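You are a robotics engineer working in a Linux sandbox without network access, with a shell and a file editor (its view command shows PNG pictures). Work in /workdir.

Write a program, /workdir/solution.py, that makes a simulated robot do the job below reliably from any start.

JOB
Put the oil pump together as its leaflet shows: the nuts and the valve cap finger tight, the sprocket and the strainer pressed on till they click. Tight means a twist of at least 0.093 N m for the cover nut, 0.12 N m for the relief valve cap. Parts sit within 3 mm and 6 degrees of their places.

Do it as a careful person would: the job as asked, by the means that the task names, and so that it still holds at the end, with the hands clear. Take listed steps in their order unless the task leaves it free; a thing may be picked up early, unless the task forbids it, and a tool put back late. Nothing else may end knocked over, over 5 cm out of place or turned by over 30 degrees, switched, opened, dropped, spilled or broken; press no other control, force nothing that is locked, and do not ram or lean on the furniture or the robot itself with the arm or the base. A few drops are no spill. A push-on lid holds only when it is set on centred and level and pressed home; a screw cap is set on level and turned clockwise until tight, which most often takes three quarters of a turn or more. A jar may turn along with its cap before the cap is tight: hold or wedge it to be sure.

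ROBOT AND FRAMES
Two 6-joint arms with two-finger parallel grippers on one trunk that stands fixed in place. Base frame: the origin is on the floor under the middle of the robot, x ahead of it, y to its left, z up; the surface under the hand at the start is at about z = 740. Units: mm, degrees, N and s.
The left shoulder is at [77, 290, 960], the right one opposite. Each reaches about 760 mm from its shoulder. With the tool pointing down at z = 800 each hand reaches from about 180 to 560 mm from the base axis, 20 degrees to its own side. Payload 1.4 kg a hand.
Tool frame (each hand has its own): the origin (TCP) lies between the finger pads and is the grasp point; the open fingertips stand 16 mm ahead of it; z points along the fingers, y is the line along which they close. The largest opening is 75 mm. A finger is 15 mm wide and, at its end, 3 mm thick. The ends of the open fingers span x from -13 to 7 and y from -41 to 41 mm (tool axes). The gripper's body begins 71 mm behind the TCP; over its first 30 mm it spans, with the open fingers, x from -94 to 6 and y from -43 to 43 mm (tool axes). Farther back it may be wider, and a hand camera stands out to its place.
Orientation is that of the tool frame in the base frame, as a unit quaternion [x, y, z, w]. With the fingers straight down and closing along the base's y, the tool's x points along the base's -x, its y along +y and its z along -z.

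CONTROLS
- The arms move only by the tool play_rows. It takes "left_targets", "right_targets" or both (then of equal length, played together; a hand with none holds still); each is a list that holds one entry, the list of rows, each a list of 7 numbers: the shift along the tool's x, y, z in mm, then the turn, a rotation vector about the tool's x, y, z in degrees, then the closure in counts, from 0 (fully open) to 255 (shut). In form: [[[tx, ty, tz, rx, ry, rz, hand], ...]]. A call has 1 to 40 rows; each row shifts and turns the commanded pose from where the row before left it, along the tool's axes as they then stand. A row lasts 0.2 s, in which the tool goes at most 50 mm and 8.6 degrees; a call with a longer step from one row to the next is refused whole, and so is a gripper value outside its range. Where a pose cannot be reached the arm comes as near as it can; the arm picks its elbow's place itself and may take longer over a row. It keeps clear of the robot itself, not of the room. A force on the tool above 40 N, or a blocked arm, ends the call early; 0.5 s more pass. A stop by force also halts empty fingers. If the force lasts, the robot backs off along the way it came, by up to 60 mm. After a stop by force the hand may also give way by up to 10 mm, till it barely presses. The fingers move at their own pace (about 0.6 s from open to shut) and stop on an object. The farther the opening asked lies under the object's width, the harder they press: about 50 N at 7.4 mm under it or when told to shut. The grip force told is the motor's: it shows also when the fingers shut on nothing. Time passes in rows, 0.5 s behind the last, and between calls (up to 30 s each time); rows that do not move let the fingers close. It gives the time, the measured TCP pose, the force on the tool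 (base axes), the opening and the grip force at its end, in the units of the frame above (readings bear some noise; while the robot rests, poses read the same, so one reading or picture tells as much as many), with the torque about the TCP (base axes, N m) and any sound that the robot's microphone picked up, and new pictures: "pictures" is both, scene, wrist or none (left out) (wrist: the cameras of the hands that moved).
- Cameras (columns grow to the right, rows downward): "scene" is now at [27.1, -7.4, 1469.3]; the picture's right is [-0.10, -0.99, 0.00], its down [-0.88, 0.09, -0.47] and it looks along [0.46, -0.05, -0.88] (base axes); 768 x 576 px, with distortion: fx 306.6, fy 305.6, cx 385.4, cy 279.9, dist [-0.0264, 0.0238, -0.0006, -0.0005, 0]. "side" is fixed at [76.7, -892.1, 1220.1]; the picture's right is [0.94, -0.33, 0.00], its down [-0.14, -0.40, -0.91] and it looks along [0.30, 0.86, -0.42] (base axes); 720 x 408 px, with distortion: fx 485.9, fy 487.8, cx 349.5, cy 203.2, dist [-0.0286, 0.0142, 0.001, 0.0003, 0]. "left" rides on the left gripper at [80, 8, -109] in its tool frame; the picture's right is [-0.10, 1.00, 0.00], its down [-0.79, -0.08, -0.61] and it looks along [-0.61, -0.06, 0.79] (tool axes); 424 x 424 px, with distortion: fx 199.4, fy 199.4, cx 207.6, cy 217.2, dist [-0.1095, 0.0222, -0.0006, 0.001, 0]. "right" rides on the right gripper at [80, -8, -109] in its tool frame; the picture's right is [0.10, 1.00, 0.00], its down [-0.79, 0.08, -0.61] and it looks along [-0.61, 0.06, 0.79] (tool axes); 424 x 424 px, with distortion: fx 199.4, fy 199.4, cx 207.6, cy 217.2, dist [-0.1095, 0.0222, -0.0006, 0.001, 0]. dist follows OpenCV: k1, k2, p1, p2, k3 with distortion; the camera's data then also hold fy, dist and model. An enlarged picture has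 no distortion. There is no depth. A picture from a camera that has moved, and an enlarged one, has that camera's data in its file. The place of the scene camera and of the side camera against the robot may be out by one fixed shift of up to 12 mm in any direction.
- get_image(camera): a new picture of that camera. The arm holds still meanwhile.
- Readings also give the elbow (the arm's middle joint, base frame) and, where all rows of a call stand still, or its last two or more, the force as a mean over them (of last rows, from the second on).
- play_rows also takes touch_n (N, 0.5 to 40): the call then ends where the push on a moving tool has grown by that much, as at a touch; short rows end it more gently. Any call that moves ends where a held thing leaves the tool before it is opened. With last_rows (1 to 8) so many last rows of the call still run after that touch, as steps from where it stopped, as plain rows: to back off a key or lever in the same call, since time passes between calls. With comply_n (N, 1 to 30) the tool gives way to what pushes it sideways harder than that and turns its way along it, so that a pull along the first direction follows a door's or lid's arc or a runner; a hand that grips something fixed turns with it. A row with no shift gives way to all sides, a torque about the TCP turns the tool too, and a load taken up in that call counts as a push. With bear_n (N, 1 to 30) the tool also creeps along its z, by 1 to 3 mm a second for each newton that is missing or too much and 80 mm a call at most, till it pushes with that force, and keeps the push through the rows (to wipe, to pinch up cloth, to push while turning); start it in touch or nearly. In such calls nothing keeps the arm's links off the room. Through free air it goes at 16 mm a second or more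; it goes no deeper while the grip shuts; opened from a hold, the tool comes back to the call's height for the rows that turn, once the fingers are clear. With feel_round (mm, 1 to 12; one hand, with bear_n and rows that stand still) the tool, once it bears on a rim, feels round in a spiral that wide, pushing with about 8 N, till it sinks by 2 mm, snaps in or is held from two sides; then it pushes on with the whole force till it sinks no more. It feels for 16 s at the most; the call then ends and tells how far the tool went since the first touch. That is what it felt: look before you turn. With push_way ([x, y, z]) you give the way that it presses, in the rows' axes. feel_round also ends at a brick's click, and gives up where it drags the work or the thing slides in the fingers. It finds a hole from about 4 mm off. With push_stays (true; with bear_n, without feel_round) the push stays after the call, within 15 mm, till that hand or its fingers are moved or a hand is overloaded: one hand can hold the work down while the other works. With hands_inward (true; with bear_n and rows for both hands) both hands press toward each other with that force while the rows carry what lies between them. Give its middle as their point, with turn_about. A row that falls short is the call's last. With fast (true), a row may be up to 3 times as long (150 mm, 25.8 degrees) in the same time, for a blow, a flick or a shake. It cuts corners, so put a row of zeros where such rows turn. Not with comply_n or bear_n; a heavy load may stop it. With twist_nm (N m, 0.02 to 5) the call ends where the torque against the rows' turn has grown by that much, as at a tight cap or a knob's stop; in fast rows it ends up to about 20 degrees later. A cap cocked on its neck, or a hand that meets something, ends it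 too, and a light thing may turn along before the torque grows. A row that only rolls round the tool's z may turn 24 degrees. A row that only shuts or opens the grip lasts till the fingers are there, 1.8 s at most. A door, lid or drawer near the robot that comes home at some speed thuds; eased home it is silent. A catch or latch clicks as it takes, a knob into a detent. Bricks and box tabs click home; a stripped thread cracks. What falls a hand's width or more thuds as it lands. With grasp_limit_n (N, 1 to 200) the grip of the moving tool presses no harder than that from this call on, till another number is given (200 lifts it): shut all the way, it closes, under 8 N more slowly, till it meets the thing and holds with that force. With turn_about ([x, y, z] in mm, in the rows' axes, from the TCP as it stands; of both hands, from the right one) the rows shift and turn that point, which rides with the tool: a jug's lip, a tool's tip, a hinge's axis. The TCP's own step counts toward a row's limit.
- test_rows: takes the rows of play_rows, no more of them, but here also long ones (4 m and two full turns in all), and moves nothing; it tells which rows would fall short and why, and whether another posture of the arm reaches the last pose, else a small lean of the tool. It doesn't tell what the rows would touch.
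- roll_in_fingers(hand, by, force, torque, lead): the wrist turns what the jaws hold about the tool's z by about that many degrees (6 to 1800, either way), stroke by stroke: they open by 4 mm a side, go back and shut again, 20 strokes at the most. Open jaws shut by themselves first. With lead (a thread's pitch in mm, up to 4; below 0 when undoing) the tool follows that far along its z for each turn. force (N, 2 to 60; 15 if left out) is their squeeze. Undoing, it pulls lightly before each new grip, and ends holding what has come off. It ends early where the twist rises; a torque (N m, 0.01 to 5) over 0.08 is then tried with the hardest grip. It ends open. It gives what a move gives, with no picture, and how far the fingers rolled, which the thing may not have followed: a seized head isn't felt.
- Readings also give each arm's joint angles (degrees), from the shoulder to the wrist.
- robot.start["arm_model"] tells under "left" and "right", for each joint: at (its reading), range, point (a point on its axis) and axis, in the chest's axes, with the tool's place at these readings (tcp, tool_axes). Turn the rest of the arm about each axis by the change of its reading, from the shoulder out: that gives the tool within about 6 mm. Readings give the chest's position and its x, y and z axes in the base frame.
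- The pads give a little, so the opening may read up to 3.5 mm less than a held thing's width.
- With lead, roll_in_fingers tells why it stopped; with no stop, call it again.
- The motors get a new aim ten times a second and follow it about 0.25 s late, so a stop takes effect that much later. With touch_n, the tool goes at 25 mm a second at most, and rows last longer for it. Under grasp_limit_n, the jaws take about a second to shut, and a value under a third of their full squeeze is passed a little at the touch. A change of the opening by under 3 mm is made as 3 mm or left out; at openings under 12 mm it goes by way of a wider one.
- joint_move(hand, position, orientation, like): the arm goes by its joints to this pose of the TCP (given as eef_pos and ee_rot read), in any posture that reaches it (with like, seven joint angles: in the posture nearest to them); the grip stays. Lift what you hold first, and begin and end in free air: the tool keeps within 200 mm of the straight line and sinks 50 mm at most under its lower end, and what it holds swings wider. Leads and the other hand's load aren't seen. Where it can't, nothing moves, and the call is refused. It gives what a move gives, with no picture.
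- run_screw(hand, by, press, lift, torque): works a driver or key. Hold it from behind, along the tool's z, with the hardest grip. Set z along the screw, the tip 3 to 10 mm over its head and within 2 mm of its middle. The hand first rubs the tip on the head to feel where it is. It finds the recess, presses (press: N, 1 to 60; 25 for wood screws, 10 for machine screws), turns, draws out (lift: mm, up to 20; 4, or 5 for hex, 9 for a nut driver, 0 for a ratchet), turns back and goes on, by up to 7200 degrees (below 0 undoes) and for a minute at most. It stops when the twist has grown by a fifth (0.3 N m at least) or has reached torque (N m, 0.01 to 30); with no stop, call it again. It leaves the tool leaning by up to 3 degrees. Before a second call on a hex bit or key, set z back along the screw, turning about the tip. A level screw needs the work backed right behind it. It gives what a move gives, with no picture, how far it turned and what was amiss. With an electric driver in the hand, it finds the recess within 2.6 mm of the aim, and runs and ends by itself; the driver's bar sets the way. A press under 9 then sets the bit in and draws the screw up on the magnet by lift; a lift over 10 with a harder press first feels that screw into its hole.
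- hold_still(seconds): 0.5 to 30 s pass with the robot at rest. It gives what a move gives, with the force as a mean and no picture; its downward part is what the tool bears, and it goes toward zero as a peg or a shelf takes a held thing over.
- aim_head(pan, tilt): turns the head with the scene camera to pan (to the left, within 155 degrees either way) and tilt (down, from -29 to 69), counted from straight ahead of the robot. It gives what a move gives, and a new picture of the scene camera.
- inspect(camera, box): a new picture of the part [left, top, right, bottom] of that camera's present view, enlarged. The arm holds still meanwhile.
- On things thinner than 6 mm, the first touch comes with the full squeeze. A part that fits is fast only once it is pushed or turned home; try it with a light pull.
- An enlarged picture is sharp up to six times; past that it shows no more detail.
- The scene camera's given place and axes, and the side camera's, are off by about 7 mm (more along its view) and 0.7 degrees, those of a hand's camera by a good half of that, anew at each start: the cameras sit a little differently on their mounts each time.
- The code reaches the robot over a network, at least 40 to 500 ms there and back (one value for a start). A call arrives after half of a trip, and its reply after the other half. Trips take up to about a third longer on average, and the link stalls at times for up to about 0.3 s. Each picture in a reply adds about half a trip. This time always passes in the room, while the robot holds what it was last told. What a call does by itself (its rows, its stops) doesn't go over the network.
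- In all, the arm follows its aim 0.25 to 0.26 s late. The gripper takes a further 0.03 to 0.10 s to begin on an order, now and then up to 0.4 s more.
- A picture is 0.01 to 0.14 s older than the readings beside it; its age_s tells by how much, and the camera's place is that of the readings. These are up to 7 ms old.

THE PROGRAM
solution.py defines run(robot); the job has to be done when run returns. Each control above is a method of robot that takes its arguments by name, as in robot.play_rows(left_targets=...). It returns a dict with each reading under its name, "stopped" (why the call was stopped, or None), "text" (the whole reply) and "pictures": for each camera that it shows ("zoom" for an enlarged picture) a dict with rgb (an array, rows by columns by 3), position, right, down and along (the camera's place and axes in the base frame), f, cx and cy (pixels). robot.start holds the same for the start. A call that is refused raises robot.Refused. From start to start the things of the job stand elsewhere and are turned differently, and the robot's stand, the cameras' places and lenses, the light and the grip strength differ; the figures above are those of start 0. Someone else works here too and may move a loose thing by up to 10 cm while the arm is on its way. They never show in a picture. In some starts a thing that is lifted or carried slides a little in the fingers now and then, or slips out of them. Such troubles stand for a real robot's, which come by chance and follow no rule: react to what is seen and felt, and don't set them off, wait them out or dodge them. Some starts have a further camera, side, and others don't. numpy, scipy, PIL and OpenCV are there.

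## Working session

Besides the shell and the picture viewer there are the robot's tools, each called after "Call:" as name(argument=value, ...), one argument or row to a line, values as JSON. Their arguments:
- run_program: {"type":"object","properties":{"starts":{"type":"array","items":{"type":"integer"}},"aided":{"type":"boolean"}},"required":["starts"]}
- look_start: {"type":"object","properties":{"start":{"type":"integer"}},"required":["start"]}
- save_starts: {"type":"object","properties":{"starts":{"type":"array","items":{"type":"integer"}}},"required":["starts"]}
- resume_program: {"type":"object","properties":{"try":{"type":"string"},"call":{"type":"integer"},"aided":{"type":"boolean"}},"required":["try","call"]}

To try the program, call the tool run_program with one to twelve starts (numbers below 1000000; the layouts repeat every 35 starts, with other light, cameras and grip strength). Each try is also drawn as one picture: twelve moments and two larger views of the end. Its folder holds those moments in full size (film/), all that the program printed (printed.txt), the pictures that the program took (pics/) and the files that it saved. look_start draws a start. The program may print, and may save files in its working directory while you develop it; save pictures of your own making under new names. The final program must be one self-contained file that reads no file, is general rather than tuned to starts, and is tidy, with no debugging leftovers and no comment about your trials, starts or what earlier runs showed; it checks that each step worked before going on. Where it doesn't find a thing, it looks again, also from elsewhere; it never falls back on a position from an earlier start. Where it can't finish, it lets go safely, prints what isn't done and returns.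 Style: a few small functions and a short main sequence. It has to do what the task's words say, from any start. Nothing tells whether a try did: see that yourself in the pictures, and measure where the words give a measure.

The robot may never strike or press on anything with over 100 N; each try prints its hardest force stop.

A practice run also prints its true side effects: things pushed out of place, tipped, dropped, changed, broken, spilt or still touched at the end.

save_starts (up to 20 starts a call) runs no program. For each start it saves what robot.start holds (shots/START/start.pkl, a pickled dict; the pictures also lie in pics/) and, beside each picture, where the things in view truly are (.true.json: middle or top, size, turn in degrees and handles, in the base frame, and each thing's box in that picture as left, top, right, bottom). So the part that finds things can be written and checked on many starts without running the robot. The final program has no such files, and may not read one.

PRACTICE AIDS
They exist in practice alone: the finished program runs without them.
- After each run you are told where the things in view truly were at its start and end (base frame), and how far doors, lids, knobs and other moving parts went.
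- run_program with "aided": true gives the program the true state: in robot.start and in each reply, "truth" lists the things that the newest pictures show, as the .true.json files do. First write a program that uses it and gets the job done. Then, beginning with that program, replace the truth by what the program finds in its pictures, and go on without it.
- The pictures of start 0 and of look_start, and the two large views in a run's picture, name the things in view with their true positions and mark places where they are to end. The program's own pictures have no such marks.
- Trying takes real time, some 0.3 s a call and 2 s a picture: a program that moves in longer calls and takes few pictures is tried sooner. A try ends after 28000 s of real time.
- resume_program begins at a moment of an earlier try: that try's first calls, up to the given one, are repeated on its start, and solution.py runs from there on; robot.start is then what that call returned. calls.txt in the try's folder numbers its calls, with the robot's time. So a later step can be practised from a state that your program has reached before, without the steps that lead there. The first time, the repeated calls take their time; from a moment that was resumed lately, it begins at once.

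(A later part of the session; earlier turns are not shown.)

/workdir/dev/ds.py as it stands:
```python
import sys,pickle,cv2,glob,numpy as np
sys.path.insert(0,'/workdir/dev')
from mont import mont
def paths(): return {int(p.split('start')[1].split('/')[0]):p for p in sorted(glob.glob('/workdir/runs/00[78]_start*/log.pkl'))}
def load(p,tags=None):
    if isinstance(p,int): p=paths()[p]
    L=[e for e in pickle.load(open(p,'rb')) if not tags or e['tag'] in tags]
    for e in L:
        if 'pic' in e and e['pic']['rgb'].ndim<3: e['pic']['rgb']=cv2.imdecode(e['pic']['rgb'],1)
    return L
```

```bash
cd /workdir; cat src/70_skills.py
```

```text
# ---------------------------------------------------------------- the bench

PARTS = (DRIVE, IDLER, COVER, NUT, NUT, NUT, PLUNGER, SPRING, CAP, SPROCKET, STRAINER)


class Bench:
    """The arms and what is known of the table and the things on it."""

    def __init__(self, robot):
        self.robot, self.arms = robot, [Arm(robot, "left"), Arm(robot, "right")]
        self.body, self.things, self.fixtures, self.table = None, [], [PLATFORM], None
        self.correction = np.eye(4)  # of the scene camera's given frame
        self.whim = 0  # how much chance has a say in the choice of grasps and viewpoints

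    @property
    def fitted(self):
        return [thing for thing in self.things if thing.fitted]

    def besides(self, thing):
        return [other for other in self.things if other is not thing]

    def relief(self, without=None):
        return Relief(self.fixtures + self.besides(without))

    def screens(self, thing):
        """The solids that may hide some of a thing."""
        return [other.solid for other in self.besides(thing)
                if norm(other.middle - thing.middle) < (other.kind.shape.size + thing.kind.shape.size) / 2 + 90]

    def park(self, *arms):
        for arm in arms:
            if abs(arm.q - arm.parking).max() > 3:
                travel(arm, arm.parking, self.relief())

    def move(self, arm, q):
        """Takes an arm to joint angles, once the other is out of its way."""
        self.park(*(other for other in self.arms if other is not arm))
        carried = apply(arm.load.held, arm.load.kind.shape.points[::7]) if arm.load else ()
        travel(arm, q, self.relief(arm.load), carried)

    def hover(self, arm, tool, height):
        """Brings the tool over a pose, as near to that height above it as the arm reaches."""
        q = arm.solve(np.array([backed(tool, h) for h in np.linspace(height, height / 4, 10)]))
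        if not (leeway(q) > 0).any():
            raise Trouble(f"the {arm.name} arm cannot reach that far")
        self.move(arm, q[np.argmax(leeway(q) > 0)])

    def overlook(self, points, distance, screens=(), slant=0):
        """Brings a hand's camera above some points, slant mm aside, to where the screens hide few of them.
        Returns its arm."""
        relief, middle, offers = self.relief(), points.mean(0), []
        for arm in self.arms:
            postures, eyes = viewpoints(arm, middle, relief, (distance, distance + 150), 15)
            costs = abs(norm(eyes[:, :2], axis=1) - slant) + eyes[:, 2] / 3 + norm(postures - arm.q, axis=1) / 8
            order = np.argsort(costs)
            offers += [(costs[k] + 500 * blocked(screens, points, middle + eyes[k]).mean(), arm, postures[k])
                       for k in (*order[:3], *order[3:600:15])]
        if not offers:
            raise Trouble("no hand's camera can be brought to see that place")
        _, arm, q = min(offers, key=lambda offer: offer[0] + 20 * self.whim * RANDOM.random())
        self.move(arm, q)
        if arm.closure:
            arm.open_to(OPEN)
        return arm


def place_body(bench, view, area):
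    """Finds the body.  At first sight it also sets the scene camera right, for it stands level on the table."""
    pose = find_body(view, area, bench.body and bench.body.pose)
    level = frame((*pose[:2, 3], TABLE_Z), (0, 0, yaw_of(pose)))
    if bench.body is None:
        bench.body, bench.correction = Thing(BODY, level), level @ inv(pose)
        view.camera = bench.correction @ view.camera
    elif norm(twist(inv(bench.body.pose) @ level) * (1, 1, 1, 2, 2, 2)) > 3:
        shift = level @ inv(bench.body.pose)
        for thing in bench.body, *bench.fitted:
            thing.pose = shift @ thing.pose
        for arm in bench.arms:
            arm.calibrated = False


def survey(bench):
    """Finds the body and everything around it with the scene camera, with the arms turned aside."""
    bench.park(*bench.arms)
    for arm in bench.arms:
        arm.play(eased([arm.q, arm.parking * (2, 1, 1, 1, 1, 1)]))
    view = overview(bench.robot)
    bench.park(*bench.arms)
    view.camera = bench.correction @ view.camera
    outline, area = find_table(view)
    area &= ~view.covered([PLATFORM.solid], 15)
    leaflets = find_leaflet(view, area)
    area &= ~view.covered([thing.solid for thing in leaflets])
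    place_body(bench, view, area)
    bench.table = np.float32(view.on_level(outline, TABLE_Z)[:, :2])
    bench.fixtures = [PLATFORM, find_car(bench.table), *leaflets]
    known = [bench.body, *bench.fitted, *find_boards(view, area)]
    view.screens = [thing.solid for thing in (PLATFORM, *known)]
    wanted = list(PARTS)
    for thing in bench.fitted:
        wanted.remove(thing.kind)
    bench.things = known + find_parts(view, wanted, known, area)


def past_fingers(view, arm):
    return ~view.covered([(fingers(arm.width), arm.pose)], 8)


def examine(bench, thing):
    """Looks closely at how a part rests, and at what stands next to it.  Returns whether it is there."""
    kind, others = thing.kind, bench.besides(thing)
    for slant in 0, 90:
        arm = bench.overlook(thing.points[::20], 170 + kind.shape.size / 2, bench.screens(thing), slant)
        view = arm.look(thing.middle, kind.shape.size + 80, bench.screens(thing))
        mask = past_fingers(view, arm) & unexplained(view, kind.colour, others)
        score, pose = recognise(view, kind, view.pixels(thing.middle), 20, others, mask)
        if score > 0.55:
            break
    else:
        return False
    thing.pose = pose
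    for other in others:
        if other is not bench.body and not other.fitted and norm(other.middle - thing.middle) < 200:
            view.screens[1:] = bench.screens(other)
            score, pose = view.locate(other.kind.shape, [other.pose], 6, (3, 3, 0.01, 0.01, 0.01, 1), keep=1)
            other.pose = pose if score > 0.4 else other.pose
    return True


def hideouts(bench):
    """Where to look for a part: behind and at the known things first, then all over the table."""
    big = [thing.middle[:2] for thing in bench.things if thing.kind.grip is None]
    leaning = [thing.middle[:2] for thing in bench.things if thing.kind.propped and tilt_of(thing.pose) > 10]
    grid = [np.array(p) for p in product(range(70, 800, 160), range(-800, 801, 160))
            if cv2.pointPolygonTest(bench.table, p, True) > -60]
    return [np.array([*p, TABLE_Z]) for p in [p + 50 * unit(p) for p in big] + leaning + sorted(grid, key=norm)]


def search(bench, kind):
    """Looks for a part with the hands' cameras."""
    for point in hideouts(bench):
        with suppress(Trouble):
            arm = bench.overlook(point[None], 220)
            view = arm.look(point, 280, [thing.solid for thing in bench.things + bench.fixtures])
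            for thing in find_parts(view, [kind], bench.things, past_fingers(view, arm)):
                bench.things.append(thing)
                if examine(bench, thing):
                    return thing
                bench.things.remove(thing)
    raise Trouble(f"the {kind.name} is not found")


# ---------------------------------------------------------------- handling

def end_on(view, T, shape):
    """Whether a long shape is seen along its axis, which hides how it leans."""
    return shape.size > 60 and abs(unit(view.eye - apply(T, shape.middle)) @ T[:3, 2]) > 0.955


def spot(bench, arm, thing):
    """Corrects a resting thing's pose to where the hand's camera sees it from here."""
    shape = thing.kind.shape
    view = arm.look(thing.middle, shape.size + 20, bench.screens(thing))
    upright = abs(thing.pose[2, 2]) > 0.998
    fixed = not upright and end_on(view, thing.pose, shape)
    lean = 0.2 if upright or fixed else 3
    slack, shown = (15, 15, 1, lean, lean, 0.2 if fixed else 15), view.shows(shape, thing.pose)
    score, pose = view.locate(shape, thing.kind.variants(thing.pose), 10 if shown > 0.6 else 4, slack)
    if score > 0.28 and shown > 0.3:
        thing.pose = pose
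    elif shown > 0.6:
        raise Trouble(f"the {thing.kind.name} is not where it was")


def regard(bench, arm):
    """Looks at the thing in the hand and corrects how it is held."""
    thing = arm.load
    shape, thing.pose = thing.kind.shape, arm.pose @ thing.held
    view = arm.look(thing.middle, shape.size + 16, bench.screens(thing))
    lean = 0.1 if end_on(view, thing.pose, shape) else 3
    slack, axes = (3, 1, 1, min(lean, 1), lean, lean), arm.pose[:3, :3]
    score, pose = view.locate(shape, view.depths(thing.pose, 4, 3), 6, slack, axes, level=False)
    if score < 0.45:
        slid = [turned_about(T, apply(arm.pose, PINCH), angle * axes[:, 1])
                for T in view.depths(thing.pose, 8, 5) for angle in (0, -7, 7, -15, 15)]
        second = view.locate(shape, slid, 12, slack, axes, level=False)
        score, pose = second if second[0] > score + 0.05 else (score, pose)
    clear = view.shows(shape, thing.pose) > 0.45
    if arm.width < 4 or clear and score < 0.24:
        raise Trouble(f"the {thing.kind.name} is not seen in the hand")
    if clear:
        thing.pose, thing.held = pose, inv(arm.pose) @ pose


def nearest_grasp(thing, grip, tool):
    """The tool's pose, of all that hold a thing at a grip, which comes nearest to a given one."""
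    tools = thing.pose @ grasps(thing, grip).reshape(-1, 4, 4)
    return tools[np.argmax((tools[:, :3, :3] * tool[:3, :3]).sum((1, 2)))]


def clasp(arm, thing, grip):
    """Shuts the jaws on a thing, which centres it and lays it flat against the pads."""
    x, z, width = grip
    arm.open_to(0, grasp_limit_n=thing.kind.squeeze)
    if abs(arm.width - width) > 5:
        raise Trouble(f"the fingers missed the {thing.kind.name}")
    held = inv(arm.pose) @ thing.pose
    point, axis = apply(held, (x, 0, z)), held[:3, 2]
    held = frame((0, -point[1], 0)) @ turned_about(held, point, np.degrees(np.cross(axis, unit(axis * (1, 0, 1)))))
    arm.load, thing.held = thing, held @ spin(2, askew(thing.kind, inv(held)))


def release(arm):
    """Lets go of the held thing where it is."""
    arm.load.pose, arm.load = arm.pose @ arm.load.held, None
    arm.ease()
    arm.open_to(arm.width + 2 * GAP + 1)


def close_in(arm, tool, heights):
    """Lowers the open jaws to a grasp."""
    for height in heights:
        arm.slide(backed(tool, height))
    for _ in range(4):
        miss = apply(arm.pose, PINCH) - apply(tool, PINCH)
        if norm(miss) < 2.2:
            return
        arm.slide(frame(0.35 * miss) @ tool)
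    if norm(apply(arm.pose, PINCH) - apply(tool, PINCH)) > 5:
        raise Trouble(f"something is in the way of the {arm.name} hand")


def take(bench, transfer):
    """Picks a thing up and lifts it clear of what is around it."""
    arm, thing, tool = transfer.arm, transfer.thing, transfer.thing.pose @ transfer.grasp
    arm.open_to(transfer.grip[2] + 2 * GAP)
    bench.hover(arm, tool, HOVER)
    spot(bench, arm, thing)
    close_in(arm, nearest_grasp(thing, transfer.grip, tool), (18, 8, 0))
    clasp(arm, thing, transfer.grip)
    thing.origin, relief = thing.pose, bench.relief(thing)
    arm.rise(HOVER - min(relief.above(relief.fine, thing.pose, thing.kind.shape.points), 0))
    regard(bench, arm)


def feed(arm, goal, mouth=np.inf):
    """Lowers the held thing to a pose, or till it rests on something.  Above the height
    mouth it is steered over that pose.  Returns by how much it misses the pose."""
    held, rests = arm.load.held, 0
    for _ in range(24):
        pose = arm.pose @ held
        miss, steered, resting = (pose - goal)[:3, 3], pose[2, 3] > mouth - 3, arm.lag > 7
        rests += resting
        if arm.stopped or rests > 4 or (miss[2] < 1 or resting) and not (steered and norm(miss[:2]) > 0.7):
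            break
        step = 0 if resting else np.clip(miss[2], 0, 6 if steered else 10)
        arm.slide(raised(raised(goal, miss[2]) if steered else pose, -step) @ inv(held), 3, held[:3, 3])
    return (arm.pose @ held - goal)[:3, 3]


def set_down(bench, arm, goal):
    """Puts the held thing down at a pose."""
    tool = goal @ inv(arm.load.held)
    bench.hover(arm, tool, HOVER)
    arm.descend(tool, (15, 7))
    feed(arm, raised(goal, -8), -np.inf)
    thing = arm.load
    release(arm)
    arm.slide(backed(arm.pose, HOVER))
    thing.pose = goal


# ---------------------------------------------------------------- assembling

TWIST = 0.2


@dataclass(eq=False)
class Place:
    """Where on the body a part goes.  The heights are those of the part's foot: where it first comes
    near anything, where it goes in, as far as the hand takes it, and home.  It fits every period degrees
    from yaw (0: anyhow).  It is screwed home if it has a thread's lead, and pressed home if it clicks."""
    kind: Kind
    x: float
    y: float
    clear: float
    mouth: float
    release: float
    home: float
    period: float = 0
    yaw: float = 0
    lead: float = 0
    clicks: bool = False
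    part: Thing = None
    fast: bool = False

    def at(self, z, yaw=0):
        return frame((self.x, self.y, z), (0, 0, self.yaw + yaw))


def fetch(bench, thing, place):
    """Picks a part up, by way of a better spot if need be, and holds it over its place.  Returns the arm."""
    goals = np.array([bench.body.pose @ place.at(place.release, yaw) for yaw in np.arange(0, 360, place.period or 10)])
    rise = max(place.clear, DECK_Z) + 20 - place.release
    for _ in range(5):
        if not examine(bench, thing):
            raise Trouble(f"the {thing.kind.name} is not where it was")
        transfer, final = plan(bench, thing, goals, place.period > 0, rise, (0, -40, -80) if place.lead else (0,))
        take(bench, transfer)
        arm, held = transfer.arm, transfer.thing.held
        goal = matched(transfer.goal, transfer.goal @ transfer.grasp @ held, place.period * final)
        if final:
            bench.hover(arm, goal @ inv(held), rise)
            return arm
        set_down(bench, arm, goal)
    raise Trouble(f"the {thing.kind.name} could not be brought to its place")


def sight_body(bench, arm, place):
    """The body's pose as the hand's camera sees it from here."""
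    screens = [other.solid for other in bench.things if other.fitted or other is arm.load]
    view = arm.look(apply(bench.body.pose, (0.8 * place.x, place.y, DECK_Z)), 190, screens)
    score, pose = view.locate(BODY.shape, [bench.body.pose], 6, (2, 2, 2, 0.2, 0.2, 0.2), level=False)
    if score < 0.3:
        raise Trouble("the pump body is not seen")
    return pose


def aim(bench, arm, place):
    """The pose, as the hand's camera sees it from here, in which the held part stands on the body's level 0."""
    regard(bench, arm)
    return matched(sight_body(bench, arm, place) @ place.at(0), arm.load.pose, place.period)


def start_thread(bench, arm):
    """Gives the held part its first turn, while it rests on its thread."""
    axis, angles = (arm.pose @ arm.load.held)[:3, 3], np.arange(10, 181, 10)
    tools = np.array([turned_about(arm.pose, axis, (0, 0, -angle)) for angle in angles])
    relief = bench.relief(arm.load)
    free = np.cumprod((leeway(arm.solve(tools)) > 2) & (relief.above(relief.coarse, tools, PALM) > 0)).astype(bool)
    if free.any():
        arm.swing(axis, -angles[free][-1], 2, twist_nm=TWIST)


def insert(bench, arm, place):
    """Lets the held part down into its place as far as it goes with a light push."""
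    thing, relief = arm.load, bench.relief(arm.load)
    for _ in range(3):
        for heights in (14, 9), (4,):
            base = aim(bench, arm, place)
            arm.descend(raised(base, place.clear) @ inv(thing.held), heights, thing.held[:3, 3])
        lowest = 2 - relief.above(relief.fine, base @ inv(thing.held), finger_points(round(arm.width + 2)))
        depth = max(place.release, lowest)
        over = 6 * (lowest < place.release - 2 and (place.home == place.release or place.lead > 0))
        goal = raised(base, depth - over)
        miss = feed(arm, goal, base[2, 3] + place.mouth)
        status(bench, arm, f'fed {miss} over {over}')
        for radius in 3, 5:
            if miss[2] - over > 2.5:
                arm.wiggle(radius, radius * 1.5 * (place.period > 0))
                miss = feed(arm, goal)
                status(bench, arm, f'wiggled {miss}')
        if place.lead and miss[2] - over <= 2.5 and norm(miss[:2]) < 1.5:
            start_thread(bench, arm)
            miss = (arm.pose @ thing.held - goal)[:3, 3]
            status(bench, arm, f'started {miss}')
        if miss[2] - over <= 2.5 and norm(miss[:2]) < (2.5 if place.lead else 8) and depth < place.mouth:
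            return
        arm.ease()
        arm.slide(matched(raised(base, place.clear + 20), arm.pose @ thing.held, place.period) @ inv(thing.held))
        if place.lead:
            arm.swing(base[:3, 3], wrap(yaw_of(thing.pose) - yaw_of(arm.pose @ thing.held) - 90) + 90)
    raise Trouble(f"the {thing.kind.name} does not go into its place")


def press(arm, place):
    """Presses the held part straight down, ever harder.  Returns whether it clicked."""
    tool, arm.clicked, sunk = arm.pose, False, 0
    point = apply(arm.load.held, (0, 0, place.kind.grip[1]))
    for force in range(4, 33, 4):
        arm.push(raised(tool, -sunk), point, force)
        status(B[0], arm, f'push {force}')
        sunk = apply(tool, point)[2] - apply(arm.pose, point)[2]
        if arm.clicked or arm.stopped or sunk > place.release - place.home + 4 + 0.35 * force:
            break
    return arm.clicked


def put_in(bench, thing, place):
    """Brings a loose part to its place and leaves it there.  Returns the arm."""
    arm = fetch(bench, thing, place)
    try:
        insert(bench, arm, place)
        place.fast = place.clicks and tilt_of(arm.pose) > 148 and press(arm, place)
        release(arm)
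    finally:
        if arm.load is None or arm.width < 4:
            place.part, thing.fitted = thing, True
            thing.pose = matched(bench.body.pose @ place.at(place.home), thing.pose)
    arm.rise(HOVER)
    return arm


def settle(bench, arm, place):
    """Looks how the part sits in its place.  Returns how far it is above home, or None if it is not seen."""
    thing, body = place.part, sight_body(bench, arm, place)
    shape, yaw = thing.kind.shape, yaw_of(inv(body @ place.at(0)) @ thing.pose)
    top = max(place.release, min(place.mouth, place.home + 25)) + 2
    guesses = [T for z in np.arange(place.home, top, 3) for T in thing.kind.variants(body @ place.at(z, yaw), 3)]
    middle = apply(body @ place.at((place.home + top) / 2), shape.middle)
    view = arm.look(middle, shape.size + 10 + top - place.home, bench.screens(thing))
    score, pose = view.locate(shape, guesses, 1.5, (0.3, 0.3, 3, 1, 1, 8), level=False)
    if score < 0.38 or view.shows(shape, pose) < 0.15:
        return None
    thing.pose = bench.body.pose @ inv(body) @ pose
    return (inv(body) @ pose)[2, 3] - place.home


def in_bore(bench, place):
    """Whether the part's colour shows down in the valve's bore."""
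    mouth = bench.body.pose @ place.at(VALVE_Z)
    view = bench.overlook(mouth[None, :3, 3], 170).look(mouth[:3, 3], 150)
    bore = view.covered([([Prism(0, 0.1, disc(11))], mouth)])
    return view.colours[place.kind.colour][bore].mean() > 0.05


def seated(bench, arm, place):
    """How far the part is above home, seen by an arm that is there, or else from above.
    If it is not in its place after all, it counts as loose again."""
    thing = place.part
    if place.kind in (PLUNGER, SPRING):
        high = 0 if in_bore(bench, place) or in_bore(bench, place) else None
    else:
        high = arm and settle(bench, arm, place)
        for slant in 70, 110:
            if high is None:
                high = settle(bench, bench.overlook(thing.points[::20], 190, bench.screens(thing), slant), place)
    if high is None:
        place.part, place.fast, thing.fitted = None, False, False
        raise Trouble(f"the {thing.kind.name} is not seen in its place")
    return high


def station(bench, place, lengths):
    """The arm, and its grasp on the part at home, that suit best for turning the part to that
    grasp through one of the lengths, in degrees.  Returns these three."""
    home, step = Thing(place.kind, bench.body.pose @ place.at(place.home)), 10
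    tools = home.pose @ spin(2, np.arange(0, 360, step))[:, None] @ grasps(home, place.kind.grip)[0]
    relief, best = bench.relief(place.part), (np.inf,)
    for arm in bench.arms:
        efforts = effort(arm, tools, place.kind.grip[2], relief)
        for length in lengths:
            costs = np.max([np.roll(efforts, -k, 0) for k in range(length // step + 1)], 0) + 400 / max(length, 60)
            if costs.min() < best[0]:
                best = costs.min(), arm, tools[np.unravel_index(costs.argmin(), costs.shape)], length
    if best[0] == np.inf:
        raise Trouble(f"no way was found to reach the {place.kind.name} in its place")
    return best[1:]


def heading(tool):
    """The direction on the table, in degrees, along which the jaws close."""
    return np.degrees(np.arctan2(tool[1, 1], tool[0, 1]))


def tighten(bench, place, high):
    """Screws a part down, stroke by stroke, till it twice resists the twist at its seat."""
    arm, last, length = station(bench, place, (60, 120, 180))
    thing, axis, tight = place.part, (bench.body.pose @ place.at(0))[:3, 3], 0
    opening = thing.kind.grip[2] + 2 * GAP + 2
    arm.open_to(opening)
    for stroke in range(int(2 * 360 * (place.mouth - place.home) / place.lead / length)):
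        angle = (yaw_of(thing.pose) + 90 - heading(last) - 8) % 60 + 8 + (length - 60) * (not tight)
        start = raised(turned_about(last, axis, (0, 0, angle)), high)
        if stroke:
            arm.swing(axis, angle - (heading(arm.pose) - heading(last) + 60) % 360 + 60)
        else:
            bench.hover(arm, start, HOVER)
        close_in(arm, start, (0,) if stroke else (16, 6, 0))
        clasp(arm, thing, thing.kind.grip)
        before = heading(arm.pose)
        arm.swing(axis, -angle, 4 * (place.home + high > place.release - 1), twist_nm=TWIST)
        stopped, turned = arm.stopped, (before - heading(arm.pose) + 20) % 360 - 20
        status(bench, arm, f'stroke {turned:.0f} of {angle:.0f}')
        thing.pose, arm.load = turned_about(thing.pose, axis, (0, 0, heading(arm.pose) - 90 - yaw_of(thing.pose))), None
        arm.open_to(opening)
        seen = settle(bench, arm, place) if stopped or stroke % 2 else None
        high = high - place.lead * turned / 360 if seen is None else seen
        tight = tight + 1 if stopped and high < 1.5 else 0
        if tight == 2:
            break
    arm.rise(HOVER)
    return tight == 2


def press_again(bench, place, high):
    """Takes a new hold of a part that has not clicked and presses it.  Returns whether it clicked."""
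    arm, tool, _ = station(bench, place, (0,))
    arm.open_to(place.kind.grip[2] + 2 * GAP)
    bench.hover(arm, raised(tool, high), HOVER)
    close_in(arm, raised(tool, high), (16, 6, 0))
    clasp(arm, place.part, place.kind.grip)
    clicked = press(arm, place)
    release(arm)
    arm.rise(HOVER)
    return clicked


def choose(bench, place):
    """A loose part for a place: the nearest of its kind."""
    if place.kind is IDLER:
        drive = next(thing for thing in bench.things if thing.kind is DRIVE)
        place.yaw = 22.5 - yaw_of(inv(bench.body.pose) @ drive.pose)
    loose = [thing for thing in bench.things if thing.kind is place.kind and not thing.fitted]
    return min(loose or [search(bench, place.kind)], key=lambda thing: norm(thing.middle - bench.body.middle))


def mount(bench, place):
    """Puts a part in its place, unless one is there, and makes sure that it is home."""
    arm = None if place.part else put_in(bench, choose(bench, place), place)
    high = seated(bench, arm, place)
    if place.lead:
        place.fast = tighten(bench, place, high)
    elif place.clicks:
        place.fast = place.fast or press_again(bench, place, high)
    else:
        place.fast = high < 2.5
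    if not place.fast:
        raise Trouble(f"the {place.kind.name} is not home")


def leaflet():
    """The places, in the order in which they are filled."""
    return [Place(DRIVE, DRIVE_X, 0, 41.3, FLOOR_Z, 16.2, 16.2),
            Place(IDLER, IDLER_X, 0, 51.3, 51.3, 40, FLOOR_Z, period=45),
            Place(COVER, 0, 0, 99.5, 66.5, 52, 52, period=360),
            *(Place(NUT, *stud, STUD_Z, STUD_Z, 67, 60.5, lead=1.25) for stud in STUDS),
            Place(PLUNGER, VALVE_X, 0, VALVE_Z, VALVE_Z, 62, 16),
            Place(SPRING, VALVE_X, 0, 71, 71, 58, 38),
            Place(CAP, VALVE_X, 0, VALVE_Z, VALVE_Z, 70.5, 66, lead=1.5),
            Place(SPROCKET, DRIVE_X, 0, 99.5, 99.5, 89, 83.3, clicks=True),
            Place(STRAINER, SOCKET_X, 0, SOCKET_Z, SOCKET_Z, 39, 32, clicks=True)]
```

```bash
cd /workdir; cat src/90_main.py src/55_find.py; cat dev/mock.py dev/d_log.py
```

```text
# ---------------------------------------------------------------- the job

def clear_hands(bench):
    """After trouble: ends any push, puts back what a hand carries, and lifts the hands clear."""
    for arm in bench.arms:
        if abs(arm.q - arm.parking).max() > 5 or arm.load:
            arm.ease()
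            if arm.load and arm.width > 4 and not arm.load.fitted:
                with suppress(Trouble):
                    arm.rise(10)
                    set_down(bench, arm, arm.load.origin)
            arm.load = None
            arm.open_to(arm.width + 2 * GAP)
            with suppress(Trouble):
                arm.rise(HOVER)


def prepare(bench):
    """Looks the table over, and calibrates the arms that need it."""
    survey(bench)
    for arm in bench.arms:
        if not arm.calibrated:
            calibrate(arm, bench.body, bench.relief(), [thing.solid for thing in bench.fitted])
            bench.park(arm)


def fill(bench, place):
    """Fills a place.  After trouble it looks at everything anew and tries again.  Returns whether it worked."""
    for attempt in range(8):
        bench.whim = 2 * max(attempt - 1, 0)
        try:
            if attempt or bench.body is None:
                prepare(bench)
            mount(bench, place)
            return True
        except (Trouble, bench.robot.Refused) as trouble:
            print(f"Attempt {attempt + 1} at the {place.kind.name}: {trouble}.")
            with suppress(Trouble, bench.robot.Refused):
                clear_hands(bench)
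    return False


def run(robot):
    bench, places = Bench(robot), leaflet()
    for place in places:
        if not fill(bench, place):
            break
    with suppress(Trouble, robot.Refused):
        bench.park(*bench.arms)
    undone = [place.kind.name for place in places if not place.fast]
    print(f"Not done: {', '.join(undone)}." if undone else "The oil pump is assembled.")


# ---------------------------------------------------------------- finding things

def stitched(tiles):
    """Pieces enlarged views of one camera together to a picture of the table as seen from above."""
    eye, scale = tiles[0].eye, 1.5
    picture = dict(position=eye, right=(0, -1, 0), down=(-1, 0, 0), along=(0, 0, -1), f=scale * (eye[2] - TABLE_Z),
                   cx=scale * (720 - eye[1]), cy=scale * (860 - eye[0]), rgb=np.zeros((1155, 2370, 3), np.uint8))
    whole = View(picture)
    weights = np.zeros(whole.extent[::-1], np.float32)
    for tile in tiles:
        corners = np.float32(box(0, 1, 0, 1) * tile.extent)
        warp = cv2.getPerspectiveTransform(corners, np.float32(whole.pixels(eye + tile.rays(corners) * 1000)))
        weight = np.minimum.outer(*(np.bartlett(n) * n for n in tile.extent[::-1])).astype(np.float32) ** 2
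        weight = cv2.warpPerspective(weight, warp, whole.extent)
        rgb = cv2.warpPerspective(tile.rgb, warp, whole.extent, None, cv2.INTER_CUBIC, cv2.BORDER_REPLICATE)
        whole.rgb[:] = cv2.blendLinear(whole.rgb, rgb, weights, weight)
        weights += weight
    return whole


def overview(robot):
    wide = View(robot.aim_head(pan=0, tilt=60)["pictures"]["scene"])
    boxes = [wide.box((x, y, TABLE_Z + 10), wide.extent * wide.focal[0] / 1300)
             for x in (300, 600) for y in (-660, -330, 0, 330, 600)]
    return stitched([View(robot.inspect(camera="scene", box=part)["pictures"]["zoom"]) for part in boxes])


def patches(mask, least, gap=3):
    """The pixels of each patch of the mask that has at least so many, the largest first.  Gaps are bridged."""
    mask = cv2.morphologyEx(mask.astype(np.uint8), cv2.MORPH_OPEN, np.ones((3, 3)))
    _, labels, boxes, _ = cv2.connectedComponentsWithStats(cv2.dilate(mask, np.ones((gap, gap))))
    labels *= mask
    found = [np.argwhere(labels[y:y + h, x:x + w] == k)[:, ::-1] + (x, y) for k, (x, y, w, h, _) in enumerate(boxes) if k]
    return sorted((pixels for pixels in found if len(pixels) >= least), key=len, reverse=True)


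def find_table(view):
    """The outline of the table's top, in pixels, and the mask of it."""
    for pixels in patches(view.colours["table"], 100000)[:1]:
        hull = cv2.convexHull(pixels.astype(np.int32))
        return hull[:, 0], cv2.fillConvexPoly(np.zeros(view.extent[::-1], np.uint8), hull, 1) > 0
    raise Trouble("the table is not found")


def lying_over(view, pixels, z):
    """Two opposite frames on the table that lie along the rectangle which the pixels outline at a height."""
    corners = cv2.boxPoints(cv2.minAreaRect(np.float32(view.on_level(pixels, TABLE_Z + z)[:, :2])))
    long = max(corners[1] - corners[0], corners[2] - corners[1], key=norm)
    return frame((*corners.mean(0), TABLE_Z)) @ spin(2, np.degrees(np.arctan2(long[1], long[0])) + np.array([0, 180]))


def find_body(view, area, before):
    """The body's pose, found by its blue base.  Unless it was seen before, its height and tilt are fitted too."""
    for pixels in patches(view.colours["blue"] & area, 6000, 65)[:3]:
        ways = lying_over(view, pixels, 8)
        if before is None:
            guesses, slack = [T for way in ways for T in view.depths(way, 15, 3)], (15, 15, 15, 1.5, 1.5, 8)
        else:
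            guesses, slack = [way for way in ways if way[:3, 0] @ before[:3, 0] > 0] + [before], RESTING
        score, pose = view.crop(pixels.mean(0), 460).locate(BODY.shape, guesses, 20, slack, keep=6, rough=10)
        if score > (0.4 if before is None else 0.3):
            return pose
    raise Trouble("the pump body is not found")


def find_boards(view, area):
    """The wooden boards."""
    found = []
    for pixels in patches(view.colours["wood"] & area, 6000, 15)[:3]:
        part, guesses = view.crop(pixels.mean(0), 360), lying_over(view, pixels, 15)[:1]
        fits = [(*part.locate(kind.shape, guesses, 25, RESTING, rough=10), kind) for kind in (GEAR_BOARD, VALVE_BOARD)]
        _, pose, kind = max(fits, key=lambda fit: fit[0])
        found.append(Thing(kind, pose))
    return found


def find_leaflet(view, area):
    """The leaflet, found by its white paper: it stands on the edge that faces the camera."""
    for pixels in patches(view.colours["white"] & area, 20000, 9)[:1]:
        corners = cv2.approxPolyDP(cv2.convexHull(np.float32(view.on_level(pixels, TABLE_Z)[:, :2])), 8, True)[:, 0]
        sides = np.roll(corners, -1, 0) - corners
        inward = sides[:, ::-1] * (-1, 1)
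        k = np.argmax((inward * unit(corners + sides / 2 - view.eye[:2])).sum(1))
        near, far = sorted((corners[k], corners[k] + sides[k]), key=lambda corner: abs(corner[1]))
        middle = near + 210 * unit(far - near) + 97 * unit(inward[k])
        return [Thing(LEAFLET, frame((*middle, TABLE_Z), (0, 0, np.degrees(np.arctan2(inward[k, 1], inward[k, 0])))))]
    return []


def find_car(table):
    """The car, which is parked along the table's left edge."""
    corners = cv2.approxPolyDP(cv2.convexHull(table), 12, True)[:, 0]
    sides = corners - np.roll(corners, -1, 0)
    ways = np.degrees(np.arctan2(sides[:, 1], sides[:, 0]))
    k = np.argmin(abs(wrap(ways + 20)) + 360 * (norm(sides, axis=1) < 150))
    return Thing(CAR, frame((*corners[k] - sides[k], TABLE_Z), (0, 0, ways[k])))


def unexplained(view, colour, things):
    """The pixels of a colour that none of the things accounts for.  The body is grey above its base."""
    solids = [(thing.kind.shape.prisms[thing.kind is BODY:], thing.pose) for thing in things
              if colour == ("grey" if thing.kind is BODY else thing.kind.colour)]
    return view.colours[colour] & ~view.covered(solids, 2.5 * view.scale(view.on_level(view.extent / 2, TABLE_Z)))


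def likeness(view, kind, pose, mask):
    """How well a part at a pose fills a patch of the mask, and no more than that: 1 at best."""
    inside, rim, around = (view.covered([(kind.shape.prisms, pose)], margin * view.scale(pose[:3, 3])) for margin in (0, 1.5, 5))
    count = np.count_nonzero
    return count(mask & inside) / (count(inside) + 1) - count(mask & around & ~rim) / (count(around & ~rim) + 1)


def supports(view, pixel, things):
    """The heights of the broad tops, and of holes in them, on which a part that shows at a pixel may rest."""
    tops = [(thing.pose, prism) for thing in things for prism in thing.kind.shape.prisms
            if prism.top is not None and np.ptp(prism.outline, axis=0).min() > 60]
    return [T[2, 3] + prism.z1 - sunk for T, prism in tops for sunk in (0, 9)
            if (abs(apply(inv(T), view.on_level(pixel, T[2, 3] + prism.z1 + 10))[:2]) < prism.outline.max(0) + 10).all()]


def recognise(view, kind, pixel, reach, others, mask):
    """How a part that shows in the mask, within reach mm of a pixel, most likely rests: (score, pose).
    Both its edges and its colour count; past 0.7 it is there."""
    shape, part, found = kind.shape, view.crop(pixel, 1.3 * kind.shape.size + 2 * reach + 10), []
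    tilts = [way * tilt for tilt in kind.tilts + kind.propped for way in ((1, -1) if tilt % 180 else (1,))]
    for tilt, height in product(tilts, [TABLE_Z] + supports(view, pixel, others)):
        guesses = [frame(view.on_level(pixel, middle[2] + height) - middle) @ T
                   for T in kind.stances(tilt) for middle in [apply(T, shape.middle)]]
        lean, perched = 3 if tilt % 180 else 0.1, height > TABLE_Z
        slack = (15, 15, 1 + 1.5 * perched, lean, lean, 15)
        edges, pose = part.locate(shape, guesses, reach, slack, keep=2)
        if lean > 1:
            middle = apply(pose, shape.middle)
            guesses = [turned_about(T, middle, (0, 0, yaw)) for T in kind.variants(pose, 3) for yaw in (0, -5, 5, -10, 10)]
            edges, pose = part.locate(shape, guesses, 4, slack, keep=2)
        colour = likeness(view, kind, pose, mask)
        found.append((edges + colour + 2 * min(edges - 0.25, colour - 0.2, 0) - 0.04 * perched - abs(tilt) / 2000, pose))
    return max(found, key=lambda found: found[0])


def find_parts(view, wanted, known, area):
    """Looks for the wanted kinds in an area of the view, the clearest first.  Returns the things found."""
    wanted, found, tried = list(wanted), [], {}
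    while wanted:
        offers = []
        for colour in {kind.colour for kind in wanted}:
            mask = area & unexplained(view, colour, known + found)
            for pixels in patches(mask, 60):
                extent = 2 * cv2.minEnclosingCircle(cv2.convexHull(np.float32(view.on_level(pixels, TABLE_Z)[:, :2])))[1]
                for kind in {kind for kind in wanted if kind.colour == colour and 0.35 < extent / kind.shape.size < 4}:
                    key, reach = (kind, len(pixels), *pixels[0]), 4 + kind.shape.size / 6 + abs(extent - kind.shape.size) / 2
                    if key not in tried:
                        tried[key] = recognise(view, kind, pixels.mean(0), reach, known, mask)
                    offers.append((*tried[key], kind))
        score, pose, kind = max(offers, key=lambda offer: offer[0], default=(0, None, None))
        if score < 0.65:
            break
        found.append(Thing(kind, pose))
        wanted.remove(kind)
    return found
"""crash test: perfect kinematic robot, vision answers with its guess"""
import sys,pickle,glob,json,os,numpy as np
sys.path.insert(0,'/workdir');sys.path.insert(0,'/workdir/dev');os.chdir('/tmp')
import solution as S
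from scipy.spatial.transform import Rotation
class Refused(Exception): pass
class Robot:
    Refused=Refused
    def __init__(s,n):
        s.start=pickle.load(open(f'/workdir/shots/{n}/start.pkl','rb'));s.t=0;s.looks=0;s.c=0
        s.start['truth']=[t for f in glob.glob(f'/workdir/shots/{n}/pics/*.true.json') for t in json.load(open(f))['things']]
        s.T={h:S.frame(s.start[h+'_eef_pos'],Rotation.from_quat(s.start[h+'_ee_rot']).as_matrix()) for h in('left','right')};s.w={h:75. for h in s.T}
    def reply(s):
        r=dict(stopped=None,time_s=s.t,text='',pictures=s.start['pictures'],truth=[])
        for h,T in s.T.items(): r.update({h+'_eef_pos':T[:3,3].copy(),h+'_ee_rot':Rotation.from_matrix(T[:3,:3]).as_quat(),h+'_grip_width':s.w[h],h+'_force':[0,0,0],h+'_wrist_torque':[0,0,0]})
        return r
    def play_rows(s,**k):
        for h in s.T:
            if h+'_targets' in k:
                rows=k[h+'_targets'][0];assert 1<=len(rows)<=40;json.dumps(k);s.t+=.2*len(rows)+.9
                for r in rows:
                    assert np.linalg.norm(r[:3])<=50 and np.linalg.norm(r[3:6])<=8.6*(3 if k.get('fast') else 1),r
                    s.T[h]=s.T[h]@S.frame(r[:3],r[3:6])
                s.w0=dict(s.w) if r[6]!=255 or s.c!=255 else s.w0;s.c=r[6]
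                s.w[h]=75*(1-r[6]/255)
                if r[6]==255 and B: s.w[h]=min((t for t in B[0].things if t.kind.grip),key=lambda t:np.linalg.norm(S.apply(t.pose,(t.kind.grip[0],0,t.kind.grip[1]))-S.apply(s.T[h],S.PINCH))).kind.grip[2]-1 if s.w0[h]>60 else s.w0[h]-11
        r=s.reply()
        if 'twist_nm' in k and np.random.rand()<.3: r['stopped']='twist'
        return r
    def joint_move(s,hand,position,orientation): s.t+=1;return s.reply()
    def aim_head(s,**k): return s.reply()
    def inspect(s,camera,box):
        p=s.start['pictures'][camera];H,W=p['rgb'].shape[:2];assert 0<=box[0]<box[2]<=W and 0<=box[1]<box[3]<=H,box;s.t+=.5;s.looks+=1
        return dict(pictures=dict(zoom=p))
B=[];_i=S.Bench.__init__
def init(s,*a): _i(s,*a);B[:]=[s]
S.Bench.__init__=init
import ds
N=[0]
S.overview=lambda robot:S.stitched([S.View(p) for p in pickle.load(open(f'/tmp/tiles{N[0]}.pkl','rb'))['tiles']])
_loc,_fit,_rec=S.View.locate,S.View.fit,S.recognise
def loc(s,shape,G,*a,**k):
    if not hasattr(s,'entry'): return _loc(s,shape,G,*a,**k)
    T=G[len(G)//2] if len(G) in(3,5,9) and np.allclose(G[0][:3,:3],G[-1][:3,:3]) and not np.allclose(G[0][:2,3],G[-1][:2,3]) else G[0]
    if k.get('rough'): T=G[4]
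    s.entry['fits'].append(('x',T,.7,T));return .7,T
S.View.locate=loc
S.View.fit=lambda s,shape,T,*a,**k:(.7,T) if hasattr(s,'entry') else _fit(s,shape,T,*a,**k)
def rec(v,kind,px,*a):
    if not hasattr(v,'entry'): return _rec(v,kind,px,*a)
    return 1,min((t for t in B[0].things if t.kind is kind),key=lambda t:np.linalg.norm(v.pixels(t.middle)-px)).pose
S.recognise=rec
_in=S.in_bore;S.in_bore=lambda *a:_in(*a) or True
_press=S.press;S.press=lambda *a:_press(*a) or True
if __name__=='__main__':
    for n in sys.argv[1:]:
        N[0]=int(n);S.LOG.clear();r=Robot(n);S.run(r);print('start',n,'time',round(r.t),'looks',r.looks)
        for e in S.LOG:
            if e['tag']=='say' and os.environ.get('V') and e['text'][0]!=' ': print('  ',e['text'])
import pickle,time,traceback,inspect as _insp
LOG=[];T0=time.process_time()
KINDS={'oil pump body':BODY,'drive gear':DRIVE,'idler gear':IDLER,'pump cover':COVER,'relief plunger':PLUNGER,'relief spring':SPRING,'cover nut':NUT,'drive sprocket':SPROCKET,'relief valve cap':CAP,'pickup strainer':STRAINER,'gear board':GEAR_BOARD,'valve board':VALVE_BOARD}
NAMES={id(v.shape):k for k,v in KINDS.items()};NAMES[id(PADS)]='pads'
np.set_printoptions(precision=1,suppress=True,linewidth=200)
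def _stack(): return [f.name for f in traceback.extract_stack()[:-2] if f.name not in('<module>','run','<genexpr>','<lambda>') and not f.name.startswith('_')][-6:]
def say(*a): LOG.append(dict(tag='say',text=' '.join(map(str,a))))
_note=Arm.note
def note(s,r):
    _note(s,r);s.reply=r
    LOG.append(dict(tag='move',hand=s.name,t=r['time_s'],q=s.q.copy(),pose=s.pose,w=s.width,F=r[s.name+'_force'],M=r[s.name+'_wrist_torque'],stopped=s.stopped,by=_stack(),text=r.get('text'),extra={k:v for k,v in r.items() if not k.startswith(('left','right','chest','head','stopped')) and k not in('pictures','text','arm_model','truth','stopped','time_s')}))
Arm.note=note
_play=Arm.play
def play(s,frames=(),*a,**k):
    aim=frames[-1] if len(frames) else s.aim
    _play(s,frames,*a,**k);LOG[-1]['aim']=aim;LOG[-1]['opt']=k
Arm.play=play
_slide=Arm.slide
def slide(s,T,*a,**k):
    _slide(s,T,*a,**k);LOG[-1]['point']=a[1] if len(a)>1 else k.get('point',PINCH);LOG[-1]['wantpose']=T
Arm.slide=slide
_look=Arm.look
def look(s,*a,**k):
    v=_look(s,*a,**k)
    v.entry=dict(tag='look',hand=s.name,by=_stack(),jpg=cv2.imencode('.jpg',v.rgb,[cv2.IMWRITE_JPEG_QUALITY,95,cv2.IMWRITE_JPEG_SAMPLING_FACTOR,cv2.IMWRITE_JPEG_SAMPLING_FACTOR_444])[1],camera=v.camera,focal=v.focal,centre=v.centre,pose=s.pose,q=s.q.copy(),w=s.width,fits=[],
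        screens=[(next((n for n,K in KINDS.items() if K.shape.prisms is p),None),T) for p,T in v.screens]);LOG.append(v.entry);return v
Arm.look=look
_locate=View.locate
def locate(s,shape,guesses,*a,**k):
    r=_locate(s,shape,guesses,*a,**k)
    if hasattr(s,'entry'): s.entry['fits'].append((NAMES.get(id(shape)),guesses[0],*r))
    return r
View.locate=locate
_plan=plan
def plan(b,thing,*a,**k):
    t=time.process_time();r=_plan(b,thing,*a,**k);x=r[0];thing=x.thing;lean=lambda T:round(180-tilt_of(T))
    LOG.append(dict(tag='say',text=f"plan {thing.kind.name} {x.arm.name} final={r[1]} grip {x.grip[1]} tilt {tilt_of(thing.pose):.0f}>{tilt_of(x.goal):.0f} cost {x.cost:.1f} lean {lean(thing.pose@x.grasp)}>{lean(x.goal@x.grasp)} q {x.arm.solve(thing.pose@x.grasp).round()} {x.arm.solve(x.goal@x.grasp).round()} {time.process_time()-t:.1f}s"));return r
def dump():
    pickle.dump(LOG,open('log.pkl','wb'));_print('MB',__import__('resource').getrusage(0).ru_maxrss//1024,'cpu',round(time.process_time()-T0),'calls',sum(e['tag']=='move' for e in LOG),'looks',sum(e['tag']=='look' for e in LOG))
```

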